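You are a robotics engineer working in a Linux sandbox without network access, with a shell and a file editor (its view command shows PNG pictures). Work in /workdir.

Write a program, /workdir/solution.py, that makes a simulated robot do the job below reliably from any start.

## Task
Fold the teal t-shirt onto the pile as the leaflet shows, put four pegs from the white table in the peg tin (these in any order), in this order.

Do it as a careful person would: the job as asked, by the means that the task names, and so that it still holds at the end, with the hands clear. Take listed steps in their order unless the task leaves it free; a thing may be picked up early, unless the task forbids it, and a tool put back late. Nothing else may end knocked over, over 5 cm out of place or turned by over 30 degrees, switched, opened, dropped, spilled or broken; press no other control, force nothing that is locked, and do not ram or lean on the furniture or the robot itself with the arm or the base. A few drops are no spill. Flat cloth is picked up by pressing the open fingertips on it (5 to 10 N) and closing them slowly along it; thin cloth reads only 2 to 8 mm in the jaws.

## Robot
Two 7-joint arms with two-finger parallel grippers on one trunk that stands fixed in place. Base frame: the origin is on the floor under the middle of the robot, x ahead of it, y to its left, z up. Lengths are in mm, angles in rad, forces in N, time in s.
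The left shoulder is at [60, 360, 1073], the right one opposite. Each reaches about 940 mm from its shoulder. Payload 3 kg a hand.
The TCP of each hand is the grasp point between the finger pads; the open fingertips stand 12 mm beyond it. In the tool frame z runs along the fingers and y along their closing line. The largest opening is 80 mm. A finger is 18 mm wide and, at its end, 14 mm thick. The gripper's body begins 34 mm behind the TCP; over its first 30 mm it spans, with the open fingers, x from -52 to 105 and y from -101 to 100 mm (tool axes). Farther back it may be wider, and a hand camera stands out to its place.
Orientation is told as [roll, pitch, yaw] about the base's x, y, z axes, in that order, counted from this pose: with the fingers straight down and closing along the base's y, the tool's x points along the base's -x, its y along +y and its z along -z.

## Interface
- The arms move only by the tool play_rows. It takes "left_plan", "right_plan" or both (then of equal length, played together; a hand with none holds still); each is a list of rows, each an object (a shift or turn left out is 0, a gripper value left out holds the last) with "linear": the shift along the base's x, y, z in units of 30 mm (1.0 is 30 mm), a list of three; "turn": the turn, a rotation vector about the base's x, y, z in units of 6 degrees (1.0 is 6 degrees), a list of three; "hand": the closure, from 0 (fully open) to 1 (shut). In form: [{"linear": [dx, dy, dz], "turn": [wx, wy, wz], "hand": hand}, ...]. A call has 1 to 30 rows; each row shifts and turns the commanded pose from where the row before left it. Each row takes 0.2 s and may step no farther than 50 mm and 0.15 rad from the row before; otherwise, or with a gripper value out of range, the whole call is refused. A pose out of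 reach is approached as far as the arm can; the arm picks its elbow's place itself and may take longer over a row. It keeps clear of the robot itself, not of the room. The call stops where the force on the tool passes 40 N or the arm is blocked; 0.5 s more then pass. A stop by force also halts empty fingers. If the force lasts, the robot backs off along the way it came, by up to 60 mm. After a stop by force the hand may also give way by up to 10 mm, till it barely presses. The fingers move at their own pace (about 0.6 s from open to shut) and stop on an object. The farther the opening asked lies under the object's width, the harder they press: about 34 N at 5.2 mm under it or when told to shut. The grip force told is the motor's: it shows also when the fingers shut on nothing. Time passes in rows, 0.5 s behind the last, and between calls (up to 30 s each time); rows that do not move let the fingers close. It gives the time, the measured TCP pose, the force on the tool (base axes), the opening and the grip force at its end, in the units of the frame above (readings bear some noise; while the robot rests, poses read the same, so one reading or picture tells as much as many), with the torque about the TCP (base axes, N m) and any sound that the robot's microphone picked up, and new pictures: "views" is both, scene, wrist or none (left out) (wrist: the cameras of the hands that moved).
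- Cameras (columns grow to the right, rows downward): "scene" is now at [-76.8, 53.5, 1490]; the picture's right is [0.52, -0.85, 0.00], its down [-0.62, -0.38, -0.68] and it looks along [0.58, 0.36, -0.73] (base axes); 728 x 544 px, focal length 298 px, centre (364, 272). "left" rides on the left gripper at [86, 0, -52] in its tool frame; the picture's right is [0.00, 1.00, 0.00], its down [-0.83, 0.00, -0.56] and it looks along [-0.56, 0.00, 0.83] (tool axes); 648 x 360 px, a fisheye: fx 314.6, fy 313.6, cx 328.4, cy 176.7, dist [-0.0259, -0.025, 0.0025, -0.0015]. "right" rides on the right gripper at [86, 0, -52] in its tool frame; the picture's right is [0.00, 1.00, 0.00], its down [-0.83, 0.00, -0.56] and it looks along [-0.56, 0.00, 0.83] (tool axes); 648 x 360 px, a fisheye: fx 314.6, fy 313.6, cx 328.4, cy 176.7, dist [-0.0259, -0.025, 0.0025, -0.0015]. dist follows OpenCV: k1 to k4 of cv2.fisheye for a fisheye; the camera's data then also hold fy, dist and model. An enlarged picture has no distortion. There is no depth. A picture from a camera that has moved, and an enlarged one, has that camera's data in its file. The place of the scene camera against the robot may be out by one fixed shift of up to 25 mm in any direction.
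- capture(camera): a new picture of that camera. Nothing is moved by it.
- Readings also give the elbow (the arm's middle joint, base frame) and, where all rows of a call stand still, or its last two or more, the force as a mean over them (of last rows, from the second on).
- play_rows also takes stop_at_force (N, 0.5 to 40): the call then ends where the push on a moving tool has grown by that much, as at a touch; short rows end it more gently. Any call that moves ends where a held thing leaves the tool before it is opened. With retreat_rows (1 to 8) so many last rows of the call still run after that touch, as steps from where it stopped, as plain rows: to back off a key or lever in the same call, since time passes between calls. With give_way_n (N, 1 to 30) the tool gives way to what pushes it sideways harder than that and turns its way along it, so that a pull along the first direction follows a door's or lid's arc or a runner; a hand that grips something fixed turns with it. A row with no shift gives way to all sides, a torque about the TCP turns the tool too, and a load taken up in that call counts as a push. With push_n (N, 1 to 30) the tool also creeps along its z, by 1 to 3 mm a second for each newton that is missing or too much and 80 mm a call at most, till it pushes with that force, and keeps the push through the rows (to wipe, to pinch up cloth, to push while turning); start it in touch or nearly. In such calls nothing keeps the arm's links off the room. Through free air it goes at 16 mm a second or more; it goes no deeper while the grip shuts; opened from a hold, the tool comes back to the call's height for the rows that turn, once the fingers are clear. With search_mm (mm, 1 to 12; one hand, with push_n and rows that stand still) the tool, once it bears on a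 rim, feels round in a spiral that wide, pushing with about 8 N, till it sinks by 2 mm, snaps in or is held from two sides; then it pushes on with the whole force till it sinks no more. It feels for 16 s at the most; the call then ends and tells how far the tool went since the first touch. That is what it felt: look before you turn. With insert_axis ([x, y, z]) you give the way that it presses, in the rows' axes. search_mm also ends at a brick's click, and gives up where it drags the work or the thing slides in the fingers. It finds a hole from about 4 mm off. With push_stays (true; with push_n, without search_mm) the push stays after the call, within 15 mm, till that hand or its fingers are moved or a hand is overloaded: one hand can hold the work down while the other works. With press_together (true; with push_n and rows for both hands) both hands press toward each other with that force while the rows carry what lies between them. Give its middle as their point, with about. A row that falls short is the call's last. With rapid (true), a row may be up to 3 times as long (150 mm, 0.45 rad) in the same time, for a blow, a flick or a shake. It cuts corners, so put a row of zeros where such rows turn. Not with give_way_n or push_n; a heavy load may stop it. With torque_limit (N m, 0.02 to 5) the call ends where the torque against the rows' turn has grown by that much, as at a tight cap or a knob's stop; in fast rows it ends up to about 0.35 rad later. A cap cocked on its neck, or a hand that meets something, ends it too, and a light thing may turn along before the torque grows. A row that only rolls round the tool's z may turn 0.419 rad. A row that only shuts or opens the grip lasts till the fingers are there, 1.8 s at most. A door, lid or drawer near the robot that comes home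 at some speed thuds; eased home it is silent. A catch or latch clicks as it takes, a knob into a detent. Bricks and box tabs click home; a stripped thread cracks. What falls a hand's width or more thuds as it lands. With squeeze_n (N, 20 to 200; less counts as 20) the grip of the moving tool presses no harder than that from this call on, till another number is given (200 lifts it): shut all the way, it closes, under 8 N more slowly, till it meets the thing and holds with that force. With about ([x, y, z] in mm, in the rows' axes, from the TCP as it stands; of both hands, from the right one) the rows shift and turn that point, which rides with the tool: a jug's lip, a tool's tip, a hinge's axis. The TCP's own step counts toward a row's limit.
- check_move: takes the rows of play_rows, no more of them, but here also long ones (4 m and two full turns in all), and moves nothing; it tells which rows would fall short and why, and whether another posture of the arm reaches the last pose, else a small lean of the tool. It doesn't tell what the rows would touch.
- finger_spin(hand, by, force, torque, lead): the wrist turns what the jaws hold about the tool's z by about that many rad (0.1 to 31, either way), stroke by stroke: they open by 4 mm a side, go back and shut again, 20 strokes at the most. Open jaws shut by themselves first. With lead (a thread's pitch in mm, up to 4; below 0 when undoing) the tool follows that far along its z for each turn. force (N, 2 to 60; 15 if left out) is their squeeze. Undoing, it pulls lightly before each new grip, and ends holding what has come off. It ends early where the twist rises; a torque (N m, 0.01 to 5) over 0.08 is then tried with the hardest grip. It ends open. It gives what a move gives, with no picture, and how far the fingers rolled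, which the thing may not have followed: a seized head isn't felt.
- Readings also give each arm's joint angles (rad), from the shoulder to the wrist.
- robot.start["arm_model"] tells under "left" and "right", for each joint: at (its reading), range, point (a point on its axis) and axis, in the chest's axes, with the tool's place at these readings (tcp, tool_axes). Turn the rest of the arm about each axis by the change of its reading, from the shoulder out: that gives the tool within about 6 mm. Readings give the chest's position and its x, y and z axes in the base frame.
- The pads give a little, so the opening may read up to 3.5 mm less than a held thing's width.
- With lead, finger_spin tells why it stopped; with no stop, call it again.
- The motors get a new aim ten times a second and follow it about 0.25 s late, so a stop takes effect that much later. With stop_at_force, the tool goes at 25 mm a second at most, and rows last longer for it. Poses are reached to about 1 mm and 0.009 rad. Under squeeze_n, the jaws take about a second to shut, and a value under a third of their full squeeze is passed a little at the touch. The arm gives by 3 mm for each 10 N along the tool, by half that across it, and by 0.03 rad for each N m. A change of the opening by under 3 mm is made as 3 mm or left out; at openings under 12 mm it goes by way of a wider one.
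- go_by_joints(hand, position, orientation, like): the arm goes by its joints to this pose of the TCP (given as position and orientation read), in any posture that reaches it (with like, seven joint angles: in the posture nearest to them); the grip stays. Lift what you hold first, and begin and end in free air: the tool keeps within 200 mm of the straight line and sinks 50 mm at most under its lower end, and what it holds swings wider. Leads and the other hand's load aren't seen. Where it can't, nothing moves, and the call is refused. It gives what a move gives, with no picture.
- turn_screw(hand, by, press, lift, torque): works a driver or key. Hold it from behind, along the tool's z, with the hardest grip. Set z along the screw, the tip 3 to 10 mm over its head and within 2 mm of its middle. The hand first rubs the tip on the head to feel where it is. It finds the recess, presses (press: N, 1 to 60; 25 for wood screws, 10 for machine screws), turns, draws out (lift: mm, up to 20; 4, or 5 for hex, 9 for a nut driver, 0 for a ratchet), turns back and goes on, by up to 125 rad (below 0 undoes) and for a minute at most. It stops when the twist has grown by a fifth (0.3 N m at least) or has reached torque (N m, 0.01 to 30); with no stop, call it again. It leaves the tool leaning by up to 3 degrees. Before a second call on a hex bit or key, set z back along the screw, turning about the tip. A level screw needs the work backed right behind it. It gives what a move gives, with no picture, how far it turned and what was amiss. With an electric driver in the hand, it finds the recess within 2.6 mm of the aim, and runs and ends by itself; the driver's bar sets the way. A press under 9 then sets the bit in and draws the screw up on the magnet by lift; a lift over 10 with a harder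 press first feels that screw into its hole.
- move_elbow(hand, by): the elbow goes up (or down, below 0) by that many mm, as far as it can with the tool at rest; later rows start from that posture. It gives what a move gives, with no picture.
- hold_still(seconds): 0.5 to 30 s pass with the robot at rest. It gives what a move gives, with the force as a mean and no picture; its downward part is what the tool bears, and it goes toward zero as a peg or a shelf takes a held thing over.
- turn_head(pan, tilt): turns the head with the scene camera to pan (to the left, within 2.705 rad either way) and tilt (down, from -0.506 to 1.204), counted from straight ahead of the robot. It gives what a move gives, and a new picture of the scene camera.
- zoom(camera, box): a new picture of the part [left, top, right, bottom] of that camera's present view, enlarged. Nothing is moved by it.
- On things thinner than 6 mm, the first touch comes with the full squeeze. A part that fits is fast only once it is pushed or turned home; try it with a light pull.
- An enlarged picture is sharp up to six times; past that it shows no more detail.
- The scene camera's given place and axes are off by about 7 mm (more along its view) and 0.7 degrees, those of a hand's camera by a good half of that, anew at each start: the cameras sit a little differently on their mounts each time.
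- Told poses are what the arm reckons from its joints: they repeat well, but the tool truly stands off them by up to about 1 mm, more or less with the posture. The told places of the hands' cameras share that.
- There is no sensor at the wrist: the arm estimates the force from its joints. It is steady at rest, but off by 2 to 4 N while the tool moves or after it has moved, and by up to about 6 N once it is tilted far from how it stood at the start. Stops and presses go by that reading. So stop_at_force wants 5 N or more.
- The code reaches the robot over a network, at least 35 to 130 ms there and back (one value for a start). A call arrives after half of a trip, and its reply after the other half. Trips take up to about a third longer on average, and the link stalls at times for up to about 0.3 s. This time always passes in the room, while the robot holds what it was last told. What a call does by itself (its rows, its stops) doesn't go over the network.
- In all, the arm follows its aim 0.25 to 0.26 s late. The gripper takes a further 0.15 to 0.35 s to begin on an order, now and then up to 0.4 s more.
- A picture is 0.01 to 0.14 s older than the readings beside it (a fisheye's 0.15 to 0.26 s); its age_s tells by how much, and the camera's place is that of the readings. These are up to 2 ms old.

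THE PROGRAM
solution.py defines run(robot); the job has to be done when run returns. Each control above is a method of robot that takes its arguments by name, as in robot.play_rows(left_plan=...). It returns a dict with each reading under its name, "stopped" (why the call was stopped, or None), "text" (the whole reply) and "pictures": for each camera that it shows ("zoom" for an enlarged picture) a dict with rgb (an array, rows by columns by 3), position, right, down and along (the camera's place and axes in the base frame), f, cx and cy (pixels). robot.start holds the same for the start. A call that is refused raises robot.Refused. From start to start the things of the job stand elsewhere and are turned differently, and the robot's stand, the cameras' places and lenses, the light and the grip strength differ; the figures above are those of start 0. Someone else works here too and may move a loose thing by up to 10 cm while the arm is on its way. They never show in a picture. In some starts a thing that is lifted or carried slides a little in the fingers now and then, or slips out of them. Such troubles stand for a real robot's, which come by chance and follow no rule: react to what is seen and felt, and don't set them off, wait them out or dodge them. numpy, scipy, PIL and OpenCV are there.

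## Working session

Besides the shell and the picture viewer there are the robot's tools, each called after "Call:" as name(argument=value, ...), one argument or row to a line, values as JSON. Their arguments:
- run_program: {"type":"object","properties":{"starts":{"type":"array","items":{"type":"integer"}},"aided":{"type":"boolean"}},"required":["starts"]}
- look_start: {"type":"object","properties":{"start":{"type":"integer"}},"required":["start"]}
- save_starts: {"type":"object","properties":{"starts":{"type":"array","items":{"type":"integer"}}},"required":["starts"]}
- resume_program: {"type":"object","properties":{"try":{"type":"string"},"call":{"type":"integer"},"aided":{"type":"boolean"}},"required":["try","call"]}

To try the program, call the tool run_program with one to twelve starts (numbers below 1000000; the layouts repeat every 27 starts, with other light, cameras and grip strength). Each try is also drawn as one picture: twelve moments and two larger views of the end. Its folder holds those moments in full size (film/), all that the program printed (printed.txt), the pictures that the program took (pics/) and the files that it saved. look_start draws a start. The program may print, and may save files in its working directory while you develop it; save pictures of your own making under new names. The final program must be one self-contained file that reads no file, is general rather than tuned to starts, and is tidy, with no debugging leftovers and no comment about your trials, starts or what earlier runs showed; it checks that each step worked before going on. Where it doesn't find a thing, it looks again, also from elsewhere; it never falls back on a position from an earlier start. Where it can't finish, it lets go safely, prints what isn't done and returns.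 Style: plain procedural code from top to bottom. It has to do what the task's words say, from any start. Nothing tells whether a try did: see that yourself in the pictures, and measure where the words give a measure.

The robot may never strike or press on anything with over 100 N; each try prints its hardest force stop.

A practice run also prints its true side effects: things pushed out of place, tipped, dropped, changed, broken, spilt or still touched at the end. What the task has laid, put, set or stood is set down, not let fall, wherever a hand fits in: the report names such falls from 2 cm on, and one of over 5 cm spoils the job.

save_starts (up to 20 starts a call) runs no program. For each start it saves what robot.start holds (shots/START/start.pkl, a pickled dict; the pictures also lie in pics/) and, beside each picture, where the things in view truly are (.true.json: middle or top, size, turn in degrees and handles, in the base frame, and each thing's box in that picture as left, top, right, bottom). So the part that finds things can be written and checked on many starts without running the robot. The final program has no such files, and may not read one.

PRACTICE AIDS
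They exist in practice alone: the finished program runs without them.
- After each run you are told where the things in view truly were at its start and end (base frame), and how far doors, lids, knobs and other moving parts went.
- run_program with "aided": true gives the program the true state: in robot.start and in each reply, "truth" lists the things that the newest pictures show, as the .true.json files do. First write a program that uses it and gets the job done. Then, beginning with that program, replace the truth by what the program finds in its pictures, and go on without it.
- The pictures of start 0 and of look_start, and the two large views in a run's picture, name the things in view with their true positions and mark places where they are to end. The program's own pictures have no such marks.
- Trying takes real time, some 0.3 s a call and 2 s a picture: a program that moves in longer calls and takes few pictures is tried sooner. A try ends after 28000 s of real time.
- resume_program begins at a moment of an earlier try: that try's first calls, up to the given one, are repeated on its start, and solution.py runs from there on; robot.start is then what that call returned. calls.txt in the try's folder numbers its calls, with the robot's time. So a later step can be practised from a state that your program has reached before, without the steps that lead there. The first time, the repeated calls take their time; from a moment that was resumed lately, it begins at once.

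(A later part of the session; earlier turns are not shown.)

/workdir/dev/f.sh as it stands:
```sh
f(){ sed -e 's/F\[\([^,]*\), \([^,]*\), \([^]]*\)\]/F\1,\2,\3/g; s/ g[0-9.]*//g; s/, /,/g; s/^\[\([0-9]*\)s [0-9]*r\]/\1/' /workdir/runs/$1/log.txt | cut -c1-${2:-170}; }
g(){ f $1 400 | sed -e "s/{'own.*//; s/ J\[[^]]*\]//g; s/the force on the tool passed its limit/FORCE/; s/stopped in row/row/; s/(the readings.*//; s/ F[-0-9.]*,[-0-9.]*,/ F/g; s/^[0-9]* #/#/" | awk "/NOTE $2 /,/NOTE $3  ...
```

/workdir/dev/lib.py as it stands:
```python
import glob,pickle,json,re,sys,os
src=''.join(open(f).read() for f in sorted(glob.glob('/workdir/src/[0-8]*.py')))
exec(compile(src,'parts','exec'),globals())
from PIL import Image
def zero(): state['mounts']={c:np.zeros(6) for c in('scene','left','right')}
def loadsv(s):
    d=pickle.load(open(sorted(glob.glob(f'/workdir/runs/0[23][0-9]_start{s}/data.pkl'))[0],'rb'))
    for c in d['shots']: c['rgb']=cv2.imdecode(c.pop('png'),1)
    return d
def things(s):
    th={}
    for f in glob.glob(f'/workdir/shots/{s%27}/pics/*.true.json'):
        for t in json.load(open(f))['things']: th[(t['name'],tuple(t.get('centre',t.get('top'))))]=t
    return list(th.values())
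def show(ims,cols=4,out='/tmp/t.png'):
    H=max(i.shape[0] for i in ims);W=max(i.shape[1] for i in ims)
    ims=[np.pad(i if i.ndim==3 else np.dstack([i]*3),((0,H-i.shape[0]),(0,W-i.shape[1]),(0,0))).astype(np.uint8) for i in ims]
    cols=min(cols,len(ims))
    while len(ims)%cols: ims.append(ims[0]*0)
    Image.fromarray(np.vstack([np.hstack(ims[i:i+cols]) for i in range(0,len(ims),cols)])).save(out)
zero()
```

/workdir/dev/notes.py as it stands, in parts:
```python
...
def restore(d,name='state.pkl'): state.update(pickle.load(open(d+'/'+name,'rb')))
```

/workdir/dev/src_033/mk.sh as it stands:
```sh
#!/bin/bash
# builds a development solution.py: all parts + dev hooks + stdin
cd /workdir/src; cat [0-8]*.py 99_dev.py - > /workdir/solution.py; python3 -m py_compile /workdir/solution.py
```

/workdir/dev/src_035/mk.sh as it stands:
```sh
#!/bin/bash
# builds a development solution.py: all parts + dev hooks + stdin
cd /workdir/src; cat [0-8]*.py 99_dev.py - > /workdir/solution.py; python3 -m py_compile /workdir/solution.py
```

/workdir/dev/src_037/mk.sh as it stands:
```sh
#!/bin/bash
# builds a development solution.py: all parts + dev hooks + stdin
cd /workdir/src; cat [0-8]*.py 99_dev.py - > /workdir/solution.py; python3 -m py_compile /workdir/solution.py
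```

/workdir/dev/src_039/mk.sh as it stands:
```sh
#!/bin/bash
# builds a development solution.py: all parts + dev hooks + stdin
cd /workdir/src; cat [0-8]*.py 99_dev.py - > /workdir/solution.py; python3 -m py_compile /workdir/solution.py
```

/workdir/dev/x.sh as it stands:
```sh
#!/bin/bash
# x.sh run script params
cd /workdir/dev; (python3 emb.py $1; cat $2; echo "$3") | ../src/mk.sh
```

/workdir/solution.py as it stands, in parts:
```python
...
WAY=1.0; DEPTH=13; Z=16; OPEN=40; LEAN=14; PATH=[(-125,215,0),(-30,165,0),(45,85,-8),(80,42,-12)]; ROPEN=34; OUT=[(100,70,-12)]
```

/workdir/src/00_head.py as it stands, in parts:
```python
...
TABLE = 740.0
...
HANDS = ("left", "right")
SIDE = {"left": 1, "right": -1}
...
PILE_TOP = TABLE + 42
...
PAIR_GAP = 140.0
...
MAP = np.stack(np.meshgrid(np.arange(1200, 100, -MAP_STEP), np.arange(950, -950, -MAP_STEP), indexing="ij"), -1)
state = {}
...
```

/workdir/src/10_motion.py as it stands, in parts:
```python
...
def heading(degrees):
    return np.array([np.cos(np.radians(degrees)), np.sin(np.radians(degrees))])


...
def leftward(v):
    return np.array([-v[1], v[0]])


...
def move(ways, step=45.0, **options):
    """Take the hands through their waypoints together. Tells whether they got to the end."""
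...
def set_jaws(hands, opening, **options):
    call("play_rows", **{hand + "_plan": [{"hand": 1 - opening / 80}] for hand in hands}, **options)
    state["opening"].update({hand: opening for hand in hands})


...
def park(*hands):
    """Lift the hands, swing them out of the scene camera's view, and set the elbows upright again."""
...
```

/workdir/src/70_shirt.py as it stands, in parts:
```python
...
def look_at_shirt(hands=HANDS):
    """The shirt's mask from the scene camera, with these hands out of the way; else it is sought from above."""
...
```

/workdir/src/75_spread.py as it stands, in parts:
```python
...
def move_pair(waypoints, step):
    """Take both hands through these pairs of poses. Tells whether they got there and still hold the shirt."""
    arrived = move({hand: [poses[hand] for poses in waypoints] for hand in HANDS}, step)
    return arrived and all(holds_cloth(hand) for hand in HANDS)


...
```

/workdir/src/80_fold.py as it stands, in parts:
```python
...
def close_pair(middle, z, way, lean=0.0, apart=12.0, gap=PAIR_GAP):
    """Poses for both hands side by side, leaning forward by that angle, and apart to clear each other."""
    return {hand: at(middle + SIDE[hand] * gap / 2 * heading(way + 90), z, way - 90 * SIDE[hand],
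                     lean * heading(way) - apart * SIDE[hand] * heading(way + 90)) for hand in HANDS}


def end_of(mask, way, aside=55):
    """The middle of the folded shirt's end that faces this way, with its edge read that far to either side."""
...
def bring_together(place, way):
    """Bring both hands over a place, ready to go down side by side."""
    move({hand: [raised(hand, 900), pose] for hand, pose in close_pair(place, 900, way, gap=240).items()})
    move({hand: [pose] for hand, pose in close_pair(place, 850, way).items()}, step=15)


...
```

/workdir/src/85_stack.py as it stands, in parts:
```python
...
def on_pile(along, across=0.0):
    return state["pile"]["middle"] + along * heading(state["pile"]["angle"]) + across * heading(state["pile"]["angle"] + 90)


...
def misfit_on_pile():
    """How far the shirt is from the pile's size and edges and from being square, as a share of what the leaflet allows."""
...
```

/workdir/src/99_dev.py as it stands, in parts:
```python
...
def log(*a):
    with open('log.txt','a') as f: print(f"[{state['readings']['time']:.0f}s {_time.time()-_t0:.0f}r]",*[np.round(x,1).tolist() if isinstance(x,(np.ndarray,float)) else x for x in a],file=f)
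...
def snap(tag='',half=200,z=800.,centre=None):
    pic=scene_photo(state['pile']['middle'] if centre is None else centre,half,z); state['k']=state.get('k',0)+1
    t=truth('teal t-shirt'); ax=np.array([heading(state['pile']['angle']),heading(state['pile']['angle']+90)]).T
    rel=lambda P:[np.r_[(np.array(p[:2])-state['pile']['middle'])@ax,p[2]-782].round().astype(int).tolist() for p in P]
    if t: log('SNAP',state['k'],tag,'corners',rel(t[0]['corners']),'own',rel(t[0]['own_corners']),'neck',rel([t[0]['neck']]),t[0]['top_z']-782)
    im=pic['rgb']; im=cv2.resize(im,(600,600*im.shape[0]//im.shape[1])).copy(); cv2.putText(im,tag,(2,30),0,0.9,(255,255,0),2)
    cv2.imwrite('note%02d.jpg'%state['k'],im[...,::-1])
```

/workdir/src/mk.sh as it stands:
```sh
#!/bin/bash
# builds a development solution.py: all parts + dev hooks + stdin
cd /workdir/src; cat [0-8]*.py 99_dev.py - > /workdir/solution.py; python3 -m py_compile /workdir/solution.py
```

Call:
resume_program(
  try="040_start7",
  call=235,
  aided=true,
)

```text
start 7: the program ran to its end; ended at 430 s after 32 calls; force stops 0; side effects: child pile was pushed out of place; picture: runs/041_start7/film.png
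truly, at the start (base frame, mm): teal t-shirt middle [654.0, 48.0, 763.0], its own corners (two of the hem, then the upper outer ends) [[625.0, 46.0, 751.0], [614.0, 27.0, 741.0], [695.0, -8.0, 741.0], [570.0, 109.0, 741.0]], the middle of its top edge [706.0, 84.0, 742.0], 22% lying open; peg middle [539.0, 265.0, 748.0], turned 53.0 degrees; peg tin inside top [826.0, 376.0, 744.0], turned 29.0 degrees; peg middle [510.0, -486.0, 748.0], turned -9.0 degrees; peg middle [642.0, 470.0, 748.0], turned -162.0 degrees; peg middle [450.0, -228.0, 748.0], turned 154.0 degrees; folded yellow t-shirt middle [665.0, -319.0, 771.0], turned -76.0 degrees; folded red t-shirt middle [667.0, -321.0, 750.0], turned -78.0 degrees; leaflet middle [963.0, -13.0, 873.0], turned -82.0 degrees
truly, at the end (base frame, mm): teal t-shirt middle [555.0, -352.0, 791.0], its own corners (two of the hem, then the upper outer ends) [[656.0, -248.0, 803.0], [692.0, -302.0, 795.0], [537.0, -359.0, 818.0], [397.0, -365.0, 742.0]], the middle of its top edge [600.0, -421.0, 794.0], 36% lying open; peg middle [501.0, 450.0, 748.0], turned 12.0 degrees; peg tin inside top [826.0, 376.0, 744.0], turned 29.0 degrees; peg middle [510.0, 370.0, 748.0], turned -179.0 degrees; peg middle [486.0, 539.0, 748.0], turned -158.0 degrees; peg middle [642.0, 470.0, 748.0], turned -162.0 degrees
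```

```bash
cd /workdir/dev; . ./f.sh; f 041_start7 190 | sed -e 's/ J\[[^]]*\]//g; s/ F[-0-9.]*,[-0-9.]*,/ F/g' | sed -n '2,16p'; python3 notes.py '041_start7' 450 '0,8' 4
```

```text
378 end [433.1,-13.5]
382 #4 l [444,106,900,-89,0,-12] F-2.2 o79.5 r [448,-132,901,91,0,12] F-0.8 o79.8 
384 #5 l [445,57,849,-89,0,-12] F0.0 o79.5 r [448,-83,850,91,0,12] F1.0 o79.8 
385 #6 l [445,56,789,-89,14,-12] F-0.3 o39.7 r [448,-84,788,91,14,12] F0.3 o39.8 
387 #7 l [446,56,761,-89,14,-12] F14.0 o39.4 r [447,-83,761,91,13,12] F13.2 o39.5 
392 #8 l [446,56,758,-89,14,-12] F4.9 o4.0 r [449,-83,759,91,14,12] F8.5 o6.7 
393 #9 l [445,57,768,-89,14,-11] F1.5 o3.8 r [446,-84,767,91,14,12] F-1.4 o5.1 
394 #10 l [457,57,800,-89,0,-12] F-0.8 o3.8 r [459,-83,800,91,0,12] F0.0 o4.3 
394 SNAP 1 lift corners [[105,193,-28],[173,362,-31],[-12,423,-36],[-62,267,8]] own [[-28,374,-9],[-53,306,-4],[46,341,-34],[25,278,-30]] neck [[-50,335,-16]] 33.0
399 #12 l [443,-296,1036,-71,6,-16] F-0.1 o3.8 r [489,-428,1037,109,-6,16] F-0.6 o4.3 
399 SNAP 2 hang corners [[-62,-97,85],[-114,84,232],[-184,36,-36],[-158,-124,104]] own [[-144,40,253],[-151,-40,235],[-171,-25,109],[-183,21,-41]] neck [[-146,-108,157]] 271.0
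400 #14 l [442,-297,998,-71,6,-16] F0.0 o3.8 r [488,-429,996,109,-6,16] F-0.3 o4.3 
400 SNAP 3 (-125,215,0) corners [[-58,-97,47],[-124,87,212],[-183,35,-33],[-131,-136,64]] own [[-145,40,213],[-152,-41,195],[-165,-33,65],[-184,20,-40]] neck [[-130,-115,117]] 230.0
402 #16 l [531,-266,947,-71,6,-16] F0.4 o3.8 r [577,-399,947,109,-5,16] F-1.1 o4.3 
402 SNAP 4 (-30,165,0) corners [[-33,-116,123],[-21,85,144],[-183,35,-33],[-146,-91,-25]] own [[-50,42,164],[-58,-39,146],[-120,-39,41],[-184,20,-40]] neck [[-60,-115,73]] 180.0
```

View /tmp/t.png

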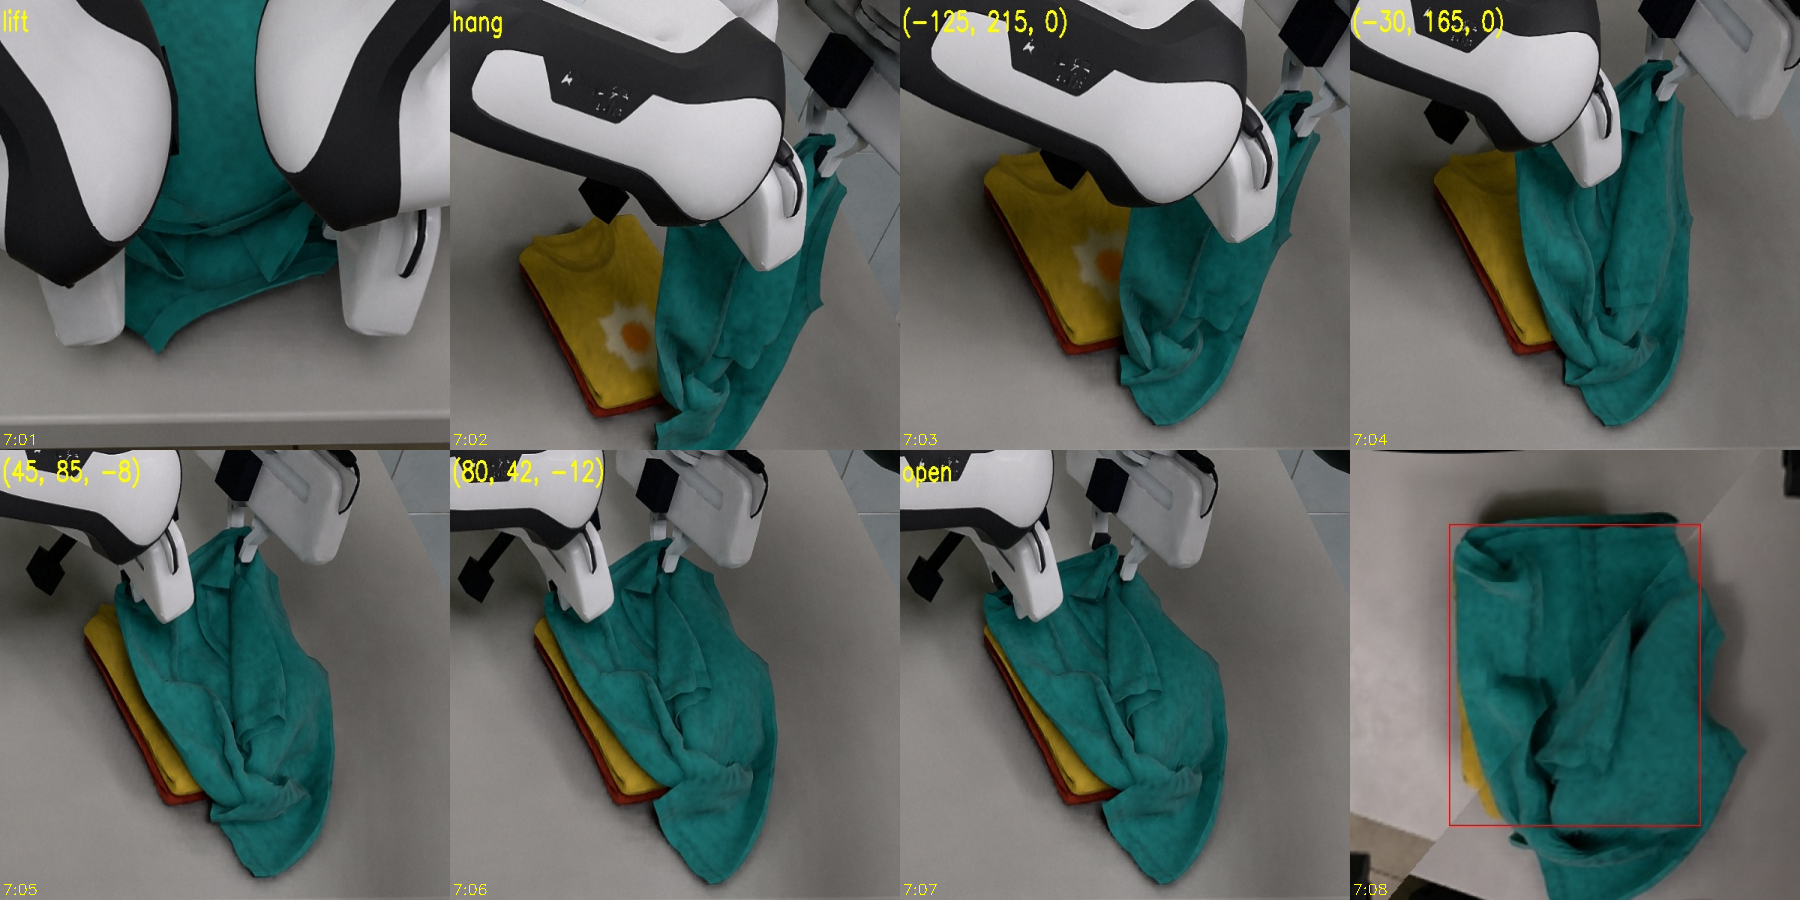

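```bash
cd /workdir/dev; cat > /tmp/x1.py <<'E'
def run(robot):
    restore(robot); way=WAY; along=heading(way)
    def over(along, z, lean, gap=PAIR_GAP):
        return close_pair(on_pile(along), PILE_TOP + z, state["pile"]["angle"], lean, 17, gap)
    mask=look_at_shirt(); end = end_of(mask, way + 180, PAIR_GAP / 2)
    pts=(MAP[mask]-end)@np.array([along,leftward(along)]).T
    edges={h:pts[np.abs(pts[:,1]-SIDE[h]*75)<3,0].min() for h in HANDS}; log('end',end,edges)
    def bite(depth,z): return {h:close_pair(end+(edges[h]+depth)*along,TABLE+z,way,LEAN)[h] for h in HANDS}
    def jaws(poses,o): return {h:np.r_[p[:6],o] for h,p in poses.items()}
    bring_together(end+DEPTH*along,way)
    move({h:[jaws(bite(DEPTH,z),OPEN)[h] for z in (80,45)] for h in HANDS})
    move({h:[bite(DEPTH,Z)[h]] for h in HANDS},step=6,stop_at_force=25)
    move({h:[jaws(bite(DEPTH+SHIFT*s,Z),OPEN+(12-OPEN)*s)[h] for s in np.linspace(0,1,7)[1:]] for h in HANDS})
    set_jaws(HANDS,0,squeeze_n=200)
    move({h:[bite(DEPTH+SHIFT,30)[h]] for h in HANDS},step=15)
    move_pair([close_pair(end + 35 * heading(way), TABLE + 70, way)],30); snap('lift',130,760.,end+[50,0])
    lift = [close_pair(end + on * heading(way), TABLE + z, way) for on, z in ((85, 190), (110, 300))]
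    move_pair(lift + [over(-125, 255, 0)], 35); snap('hang',200,900.)
    for p in PATH:
        move_pair([over(*p)], 30); snap(str(p))
    last=PATH[-1]
    set_jaws(HANDS, ROPEN); snap('open')
    move({hand: [over(*p)[hand] for p in OUT] for hand in HANDS}, step=12)
    move({hand: [over(OUT[-1][0], 130, 0, 240)[hand], over(OUT[-1][0], 220, 0, 240)[hand]] for hand in HANDS}, step=30)
    park(*HANDS); misfit_on_pile()
E
cat > r.sh <<'E'
cd /workdir/dev; . ./f.sh; r=$(ls ../runs | tail -1); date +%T; f $r 250 | sed -e 's/ J\[[^]]*\]//g; s/ F[-0-9.]*,[-0-9.]*,/ F/g; s/corners.*own/own/' | grep -E "^[0-9]* (end|SNAP|ONPILE|TRUE|#[5-9] |#10 )"; python3 notes.py $r ${1:-380} '0,10' 5
E
./x.sh 040_start7 /tmp/x1.py 'WAY=1.0; DEPTH=13; Z=16; OPEN=38; SHIFT=12; LEAN=10; PATH=[(-125,215,0),(-30,165,0),(45,85,-8),(80,42,-12)]; ROPEN=34; OUT=[(100,70,-12)]'
```

```text
(no output)
```

Call:
resume_program(
  try="040_start7",
  call=235,
  aided=true,
)

```text
start 7: the program ran to its end; ended at 433 s after 35 calls; force stops 1, the hardest at 40 N; side effects: child pile was pushed out of place; picture: runs/042_start7/film.png
truly, at the start (base frame, mm): teal t-shirt middle [654.0, 48.0, 763.0], its own corners (two of the hem, then the upper outer ends) [[625.0, 46.0, 751.0], [614.0, 27.0, 741.0], [695.0, -8.0, 741.0], [570.0, 109.0, 741.0]], the middle of its top edge [706.0, 84.0, 742.0], 22% lying open; peg middle [539.0, 265.0, 748.0], turned 53.0 degrees; peg tin inside top [826.0, 376.0, 744.0], turned 29.0 degrees; peg middle [510.0, -486.0, 748.0], turned -9.0 degrees; peg middle [642.0, 470.0, 748.0], turned -162.0 degrees; peg middle [450.0, -228.0, 748.0], turned 154.0 degrees; folded yellow t-shirt middle [665.0, -319.0, 771.0], turned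 -76.0 degrees; folded red t-shirt middle [667.0, -321.0, 750.0], turned -78.0 degrees; leaflet middle [963.0, -13.0, 873.0], turned -82.0 degrees
truly, at the end (base frame, mm): teal t-shirt middle [530.0, -274.0, 782.0], its own corners (two of the hem, then the upper outer ends) [[667.0, -262.0, 799.0], [686.0, -313.0, 796.0], [503.0, -232.0, 758.0], [442.0, -255.0, 761.0]], the middle of its top edge [426.0, -175.0, 742.0], 39% lying open; peg middle [501.0, 450.0, 748.0], turned 12.0 degrees; peg tin inside top [826.0, 376.0, 744.0], turned 29.0 degrees; peg middle [510.0, 370.0, 748.0], turned -179.0 degrees; peg middle [486.0, 539.0, 748.0], turned -158.0 degrees; peg middle [642.0, 470.0, 748.0], turned -162.0 degrees
```

```bash
bash /workdir/dev/r.sh
```

```text
22:07:11
378 end [433.1,-13.5] {'left': np.float64(4.139010032123814),'right': np.float64(-6.407822868970708)}
384 #5 l [445,57,850,-89,1,-12] F-1.0 o79.5 r [448,-84,850,91,0,12] F0.8 o79.8 
385 #6 l [449,57,785,-89,10,-12] F-0.6 o37.6 r [441,-83,785,91,10,12] F1.0 o38.1 
387 #7 l [449,57,759,-89,10,-12] F7.6 o37.8 r [441,-84,759,91,9,12] F8.7 o38.2 
388 #8 l [451,57,758,-89,10,-12] F1.5 o22.6 r [443,-83,759,91,10,12] F3.6 o24.3 stopped in row 3 (right hand): the force on the tool passed its limit at 40 N (the readings are from after the
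394 #9 l [451,56,760,-89,10,-12] F3.8 o4.3 r [443,-83,759,91,10,12] F4.5 o7.4 
395 #10 l [460,57,768,-89,10,-12] F-0.8 o4.2 r [452,-84,768,91,10,12] F0.0 o3.8 
396 SNAP 1 lift own [[-17,369,21],[-41,310,16],[49,343,-33],[29,279,-31]] neck [[-48,335,-17]] 40.0
401 SNAP 2 hang own [[-144,32,253],[-145,-25,246],[-48,112,-20],[-113,108,-21]] neck [[-99,192,-40]] 269.0
403 SNAP 3 (-125,215,0) own [[-145,33,215],[-148,-26,207],[-48,112,-22],[-113,111,-19]] neck [[-99,192,-40]] 229.0
404 SNAP 4 (-30,165,0) own [[-44,39,172],[-54,-27,163],[-48,112,-22],[-113,111,-19]] neck [[-99,192,-40]] 180.0
406 SNAP 5 (45,85,-8) own [[28,38,91],[28,-24,90],[-48,112,-22],[-113,111,-20]] neck [[-99,192,-40]] 97.0
407 SNAP 6 (80,42,-12) own [[62,38,52],[68,-22,47],[-47,112,-23],[-112,110,-21]] neck [[-101,190,-40]] 59.0
408 SNAP 7 open own [[99,30,17],[100,-26,16],[-47,112,-24],[-112,110,-21]] neck [[-101,190,-40]] 59.0
433 TRUE 8 own [[99,30,799],[100,-25,796],[-47,112,758],[-112,110,761]] neck [[-101,190,742]] 841.0 yellow [] []
```

View /tmp/t.png

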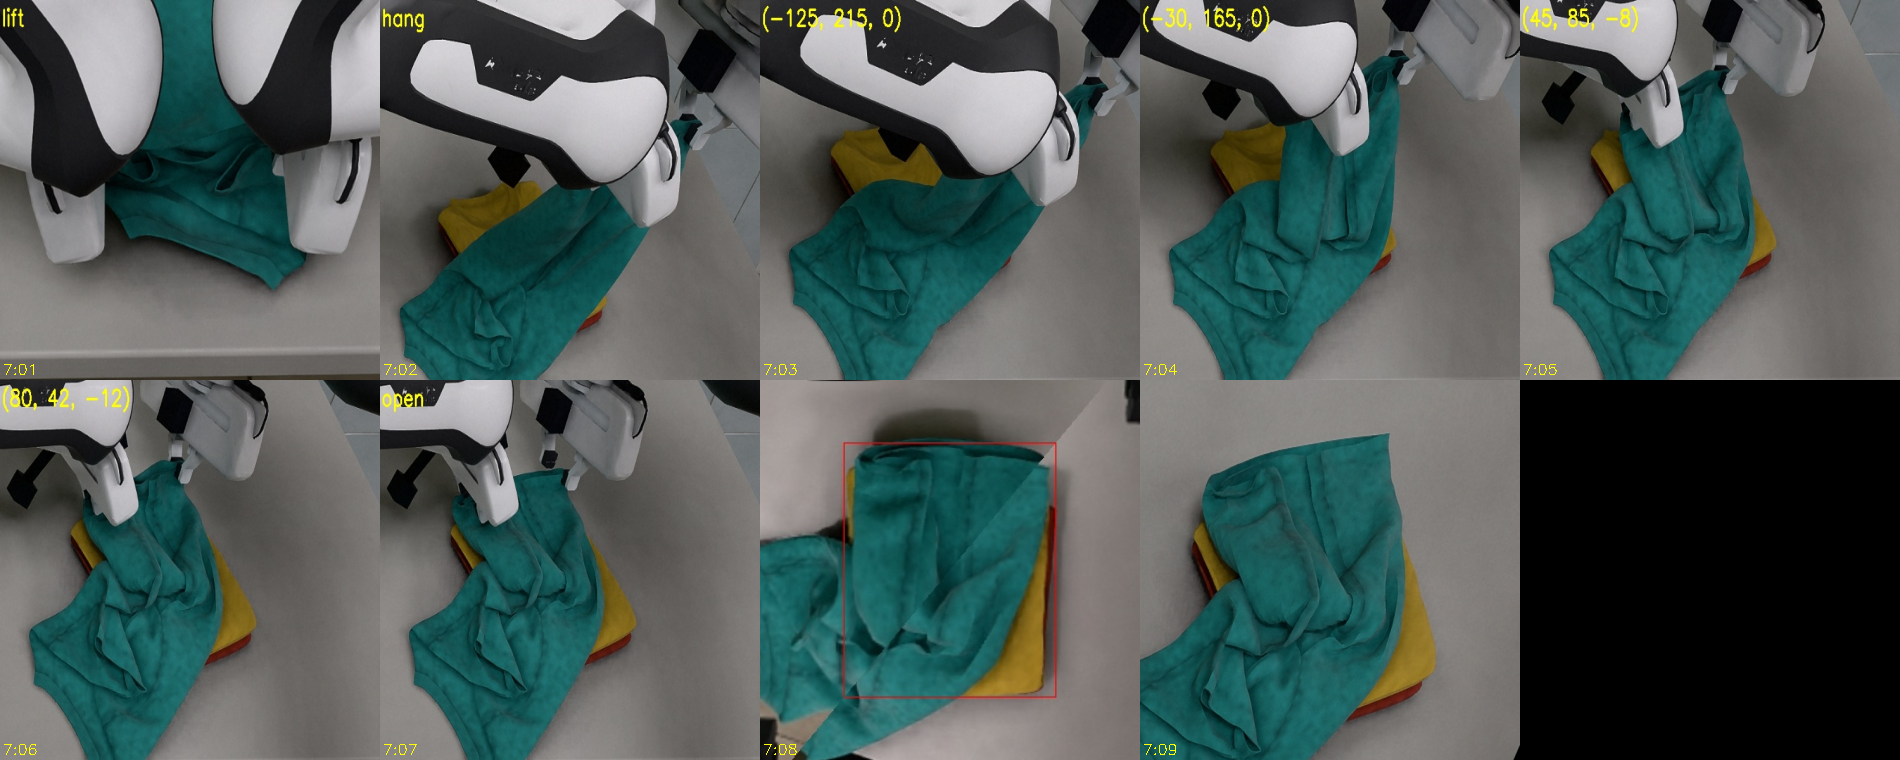

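```bash
cd /workdir/dev; python3 - <<'E'
s=open('/tmp/x1.py').read()
s=s.replace("    move({h:[jaws(bite(DEPTH+SHIFT*s,Z),OPEN+(12-OPEN)*s)[h] for s in np.linspace(0,1,7)[1:]] for h in HANDS})\n","")
open('/tmp/x1.py','w').write(s)
E
./x.sh 040_start7 /tmp/x1.py 'WAY=1.0; DEPTH=23; Z=15; OPEN=54; SHIFT=0; LEAN=5; PATH=[(-125,215,0),(-30,165,0),(45,85,-8),(75,42,-12)]; ROPEN=40; OUT=[(95,70,-12)]'
```

```text
(no output)
```

Call:
resume_program(
  try="040_start7",
  call=235,
  aided=true,
)

```text
start 7: the program ran to its end; ended at 434 s after 34 calls; force stops 0; side effects: child pile was pushed out of place; picture: runs/043_start7/film.png
truly, at the start (base frame, mm): teal t-shirt middle [654.0, 48.0, 763.0], its own corners (two of the hem, then the upper outer ends) [[625.0, 46.0, 751.0], [614.0, 27.0, 741.0], [695.0, -8.0, 741.0], [570.0, 109.0, 741.0]], the middle of its top edge [706.0, 84.0, 742.0], 22% lying open; peg middle [539.0, 265.0, 748.0], turned 53.0 degrees; peg tin inside top [826.0, 376.0, 744.0], turned 29.0 degrees; peg middle [510.0, -486.0, 748.0], turned -9.0 degrees; peg middle [642.0, 470.0, 748.0], turned -162.0 degrees; peg middle [450.0, -228.0, 748.0], turned 154.0 degrees; folded yellow t-shirt middle [665.0, -319.0, 771.0], turned -76.0 degrees; folded red t-shirt middle [667.0, -321.0, 750.0], turned -78.0 degrees; leaflet middle [963.0, -13.0, 873.0], turned -82.0 degrees
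truly, at the end (base frame, mm): teal t-shirt middle [613.0, -307.0, 796.0], its own corners (two of the hem, then the upper outer ends) [[707.0, -258.0, 780.0], [721.0, -295.0, 773.0], [602.0, -288.0, 813.0], [627.0, -343.0, 791.0]], the middle of its top edge [690.0, -291.0, 791.0], 23% lying open; peg middle [501.0, 450.0, 748.0], turned 12.0 degrees; peg tin inside top [826.0, 376.0, 744.0], turned 29.0 degrees; peg middle [510.0, 370.0, 748.0], turned -179.0 degrees; peg middle [486.0, 539.0, 748.0], turned -158.0 degrees; peg middle [642.0, 470.0, 748.0], turned -162.0 degrees
```

```bash
bash /workdir/dev/r.sh
```

```text
22:11:39
378 end [433.1,-13.5] {'left': np.float64(4.139010032123814),'right': np.float64(-6.407822868970708)}
384 #5 l [455,57,850,-89,0,-12] F-0.7 o79.5 r [457,-83,849,91,0,12] F0.8 o79.8 
385 #6 l [459,58,785,-89,5,-12] F-0.6 o53.6 r [451,-84,786,91,5,12] F-0.8 o53.8 
387 #7 l [460,57,758,-89,6,-12] F6.8 o53.6 r [452,-83,758,91,5,12] F6.1 o53.8 
389 #8 l [460,56,760,-89,6,-12] F10.2 o8.0 r [453,-82,760,91,5,13] F10.5 o8.2 
390 #9 l [458,57,765,-89,5,-12] F1.2 o7.7 r [449,-84,766,90,4,12] F0.2 o7.4 
391 #10 l [468,58,810,-89,0,-12] F-0.4 o7.5 r [470,-83,810,91,0,12] F-1.8 o7.4 
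391 SNAP 1 lift own [[-12,366,18],[-35,308,14],[34,347,-28],[15,285,-25]] neck [[-24,324,12]] 52.0
396 SNAP 2 hang own [[-139,30,249],[-144,-30,242],[-127,28,183],[-114,-36,180]] neck [[-140,-11,242]] 280.0
398 SNAP 3 (-125,215,0) own [[-143,29,207],[-143,-30,202],[-131,27,141],[-114,-36,139]] neck [[-141,-12,201]] 238.0
399 SNAP 4 (-30,165,0) own [[-46,30,158],[-49,-30,152],[-41,27,92],[-23,-36,87]] neck [[-46,-12,151]] 189.0
401 SNAP 5 (45,85,-8) own [[28,29,81],[25,-31,75],[16,29,37],[32,-33,15]] neck [[27,-11,73]] 110.0
402 SNAP 6 (75,42,-12) own [[57,30,38],[54,-30,35],[30,27,29],[34,-33,7]] neck [[57,-11,34]] 66.0
409 SNAP 7 open own [[64,28,32],[68,-22,36],[28,28,30],[34,-34,8]] neck [[64,-6,30]] 68.0
434 TRUE 8 own [[138,21,780],[139,-19,773],[29,26,813],[34,-34,791]] neck [[111,-5,791]] 831.0 yellow [] []
```

View /tmp/t.png

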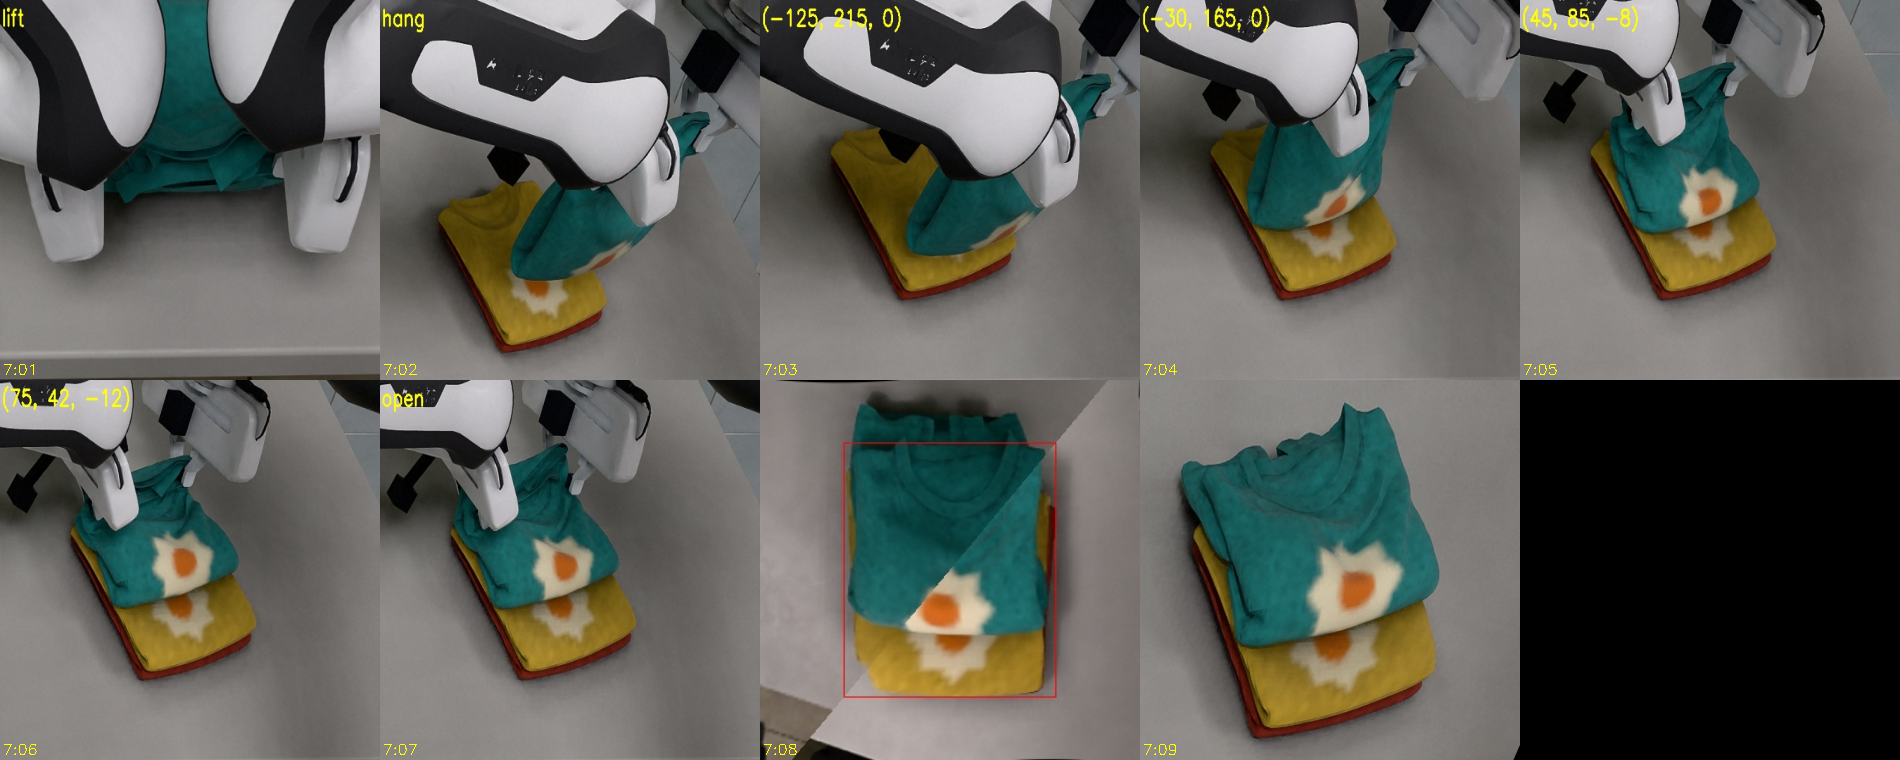

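```bash
cd /workdir; ls; ls src dev | head -100; wc -l src/*.py; cat src/mk.sh; cat /tmp/run_full.py; cat src/x.sh 2>/dev/null || cat x.sh dev/x.sh
```

```text
__pycache__
dev
pics
runs
shots
solution.py
src
start0
dev:
cal_test.py
ed.py
emb.py
f.sh
layouts.py
lib.py
mk.sh
mont.py
names.py
notes.py
pile.py
pm.py
r.sh
src_033
src_035
src_037
src_039
sv.py
t_24.py
t_25.py
t_cal.py
t_cal2.py
t_cal3.py
t_col.py
t_hem.py
t_hem2.py
t_pad.py
t_pile.py
t_sv.py
t_wp.py
view.py
x.sh
xlib.py
z.sh

src:
00_head.py
10_motion.py
20_vision.py
30_calibrate.py
40_survey.py
50_pegs.py
60_pile.py
70_shirt.py
75_spread.py
80_fold.py
85_stack.py
89_run.py
99_dev.py
mk.sh
   44 src/00_head.py
  152 src/10_motion.py
   74 src/20_vision.py
   98 src/30_calibrate.py
  175 src/40_survey.py
  142 src/50_pegs.py
   85 src/60_pile.py
  101 src/70_shirt.py
  216 src/75_spread.py
  192 src/80_fold.py
  118 src/85_stack.py
   30 src/89_run.py
   63 src/99_dev.py
 1490 total
#!/bin/bash
# builds a development solution.py: all parts + dev hooks + stdin
cd /workdir/src; cat [0-8]*.py 99_dev.py - > /workdir/solution.py; python3 -m py_compile /workdir/solution.py
def setup(robot):
    k=ident(robot)
    state['v']=dict(spreads=6,allowed=(np.inf,),land=34,last=88,brush=28,**[dict(open=34,depth=16),dict(open=44,depth=18),dict(open=54,depth=20)][k%3]); log(k,state['v'])
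def pegs_into_tin(): pass
#!/bin/bash
# x.sh run script params
cd /workdir/dev; (python3 emb.py $1; cat $2; echo "$3") | ../src/mk.shcat: x.sh: No such file or directory
```

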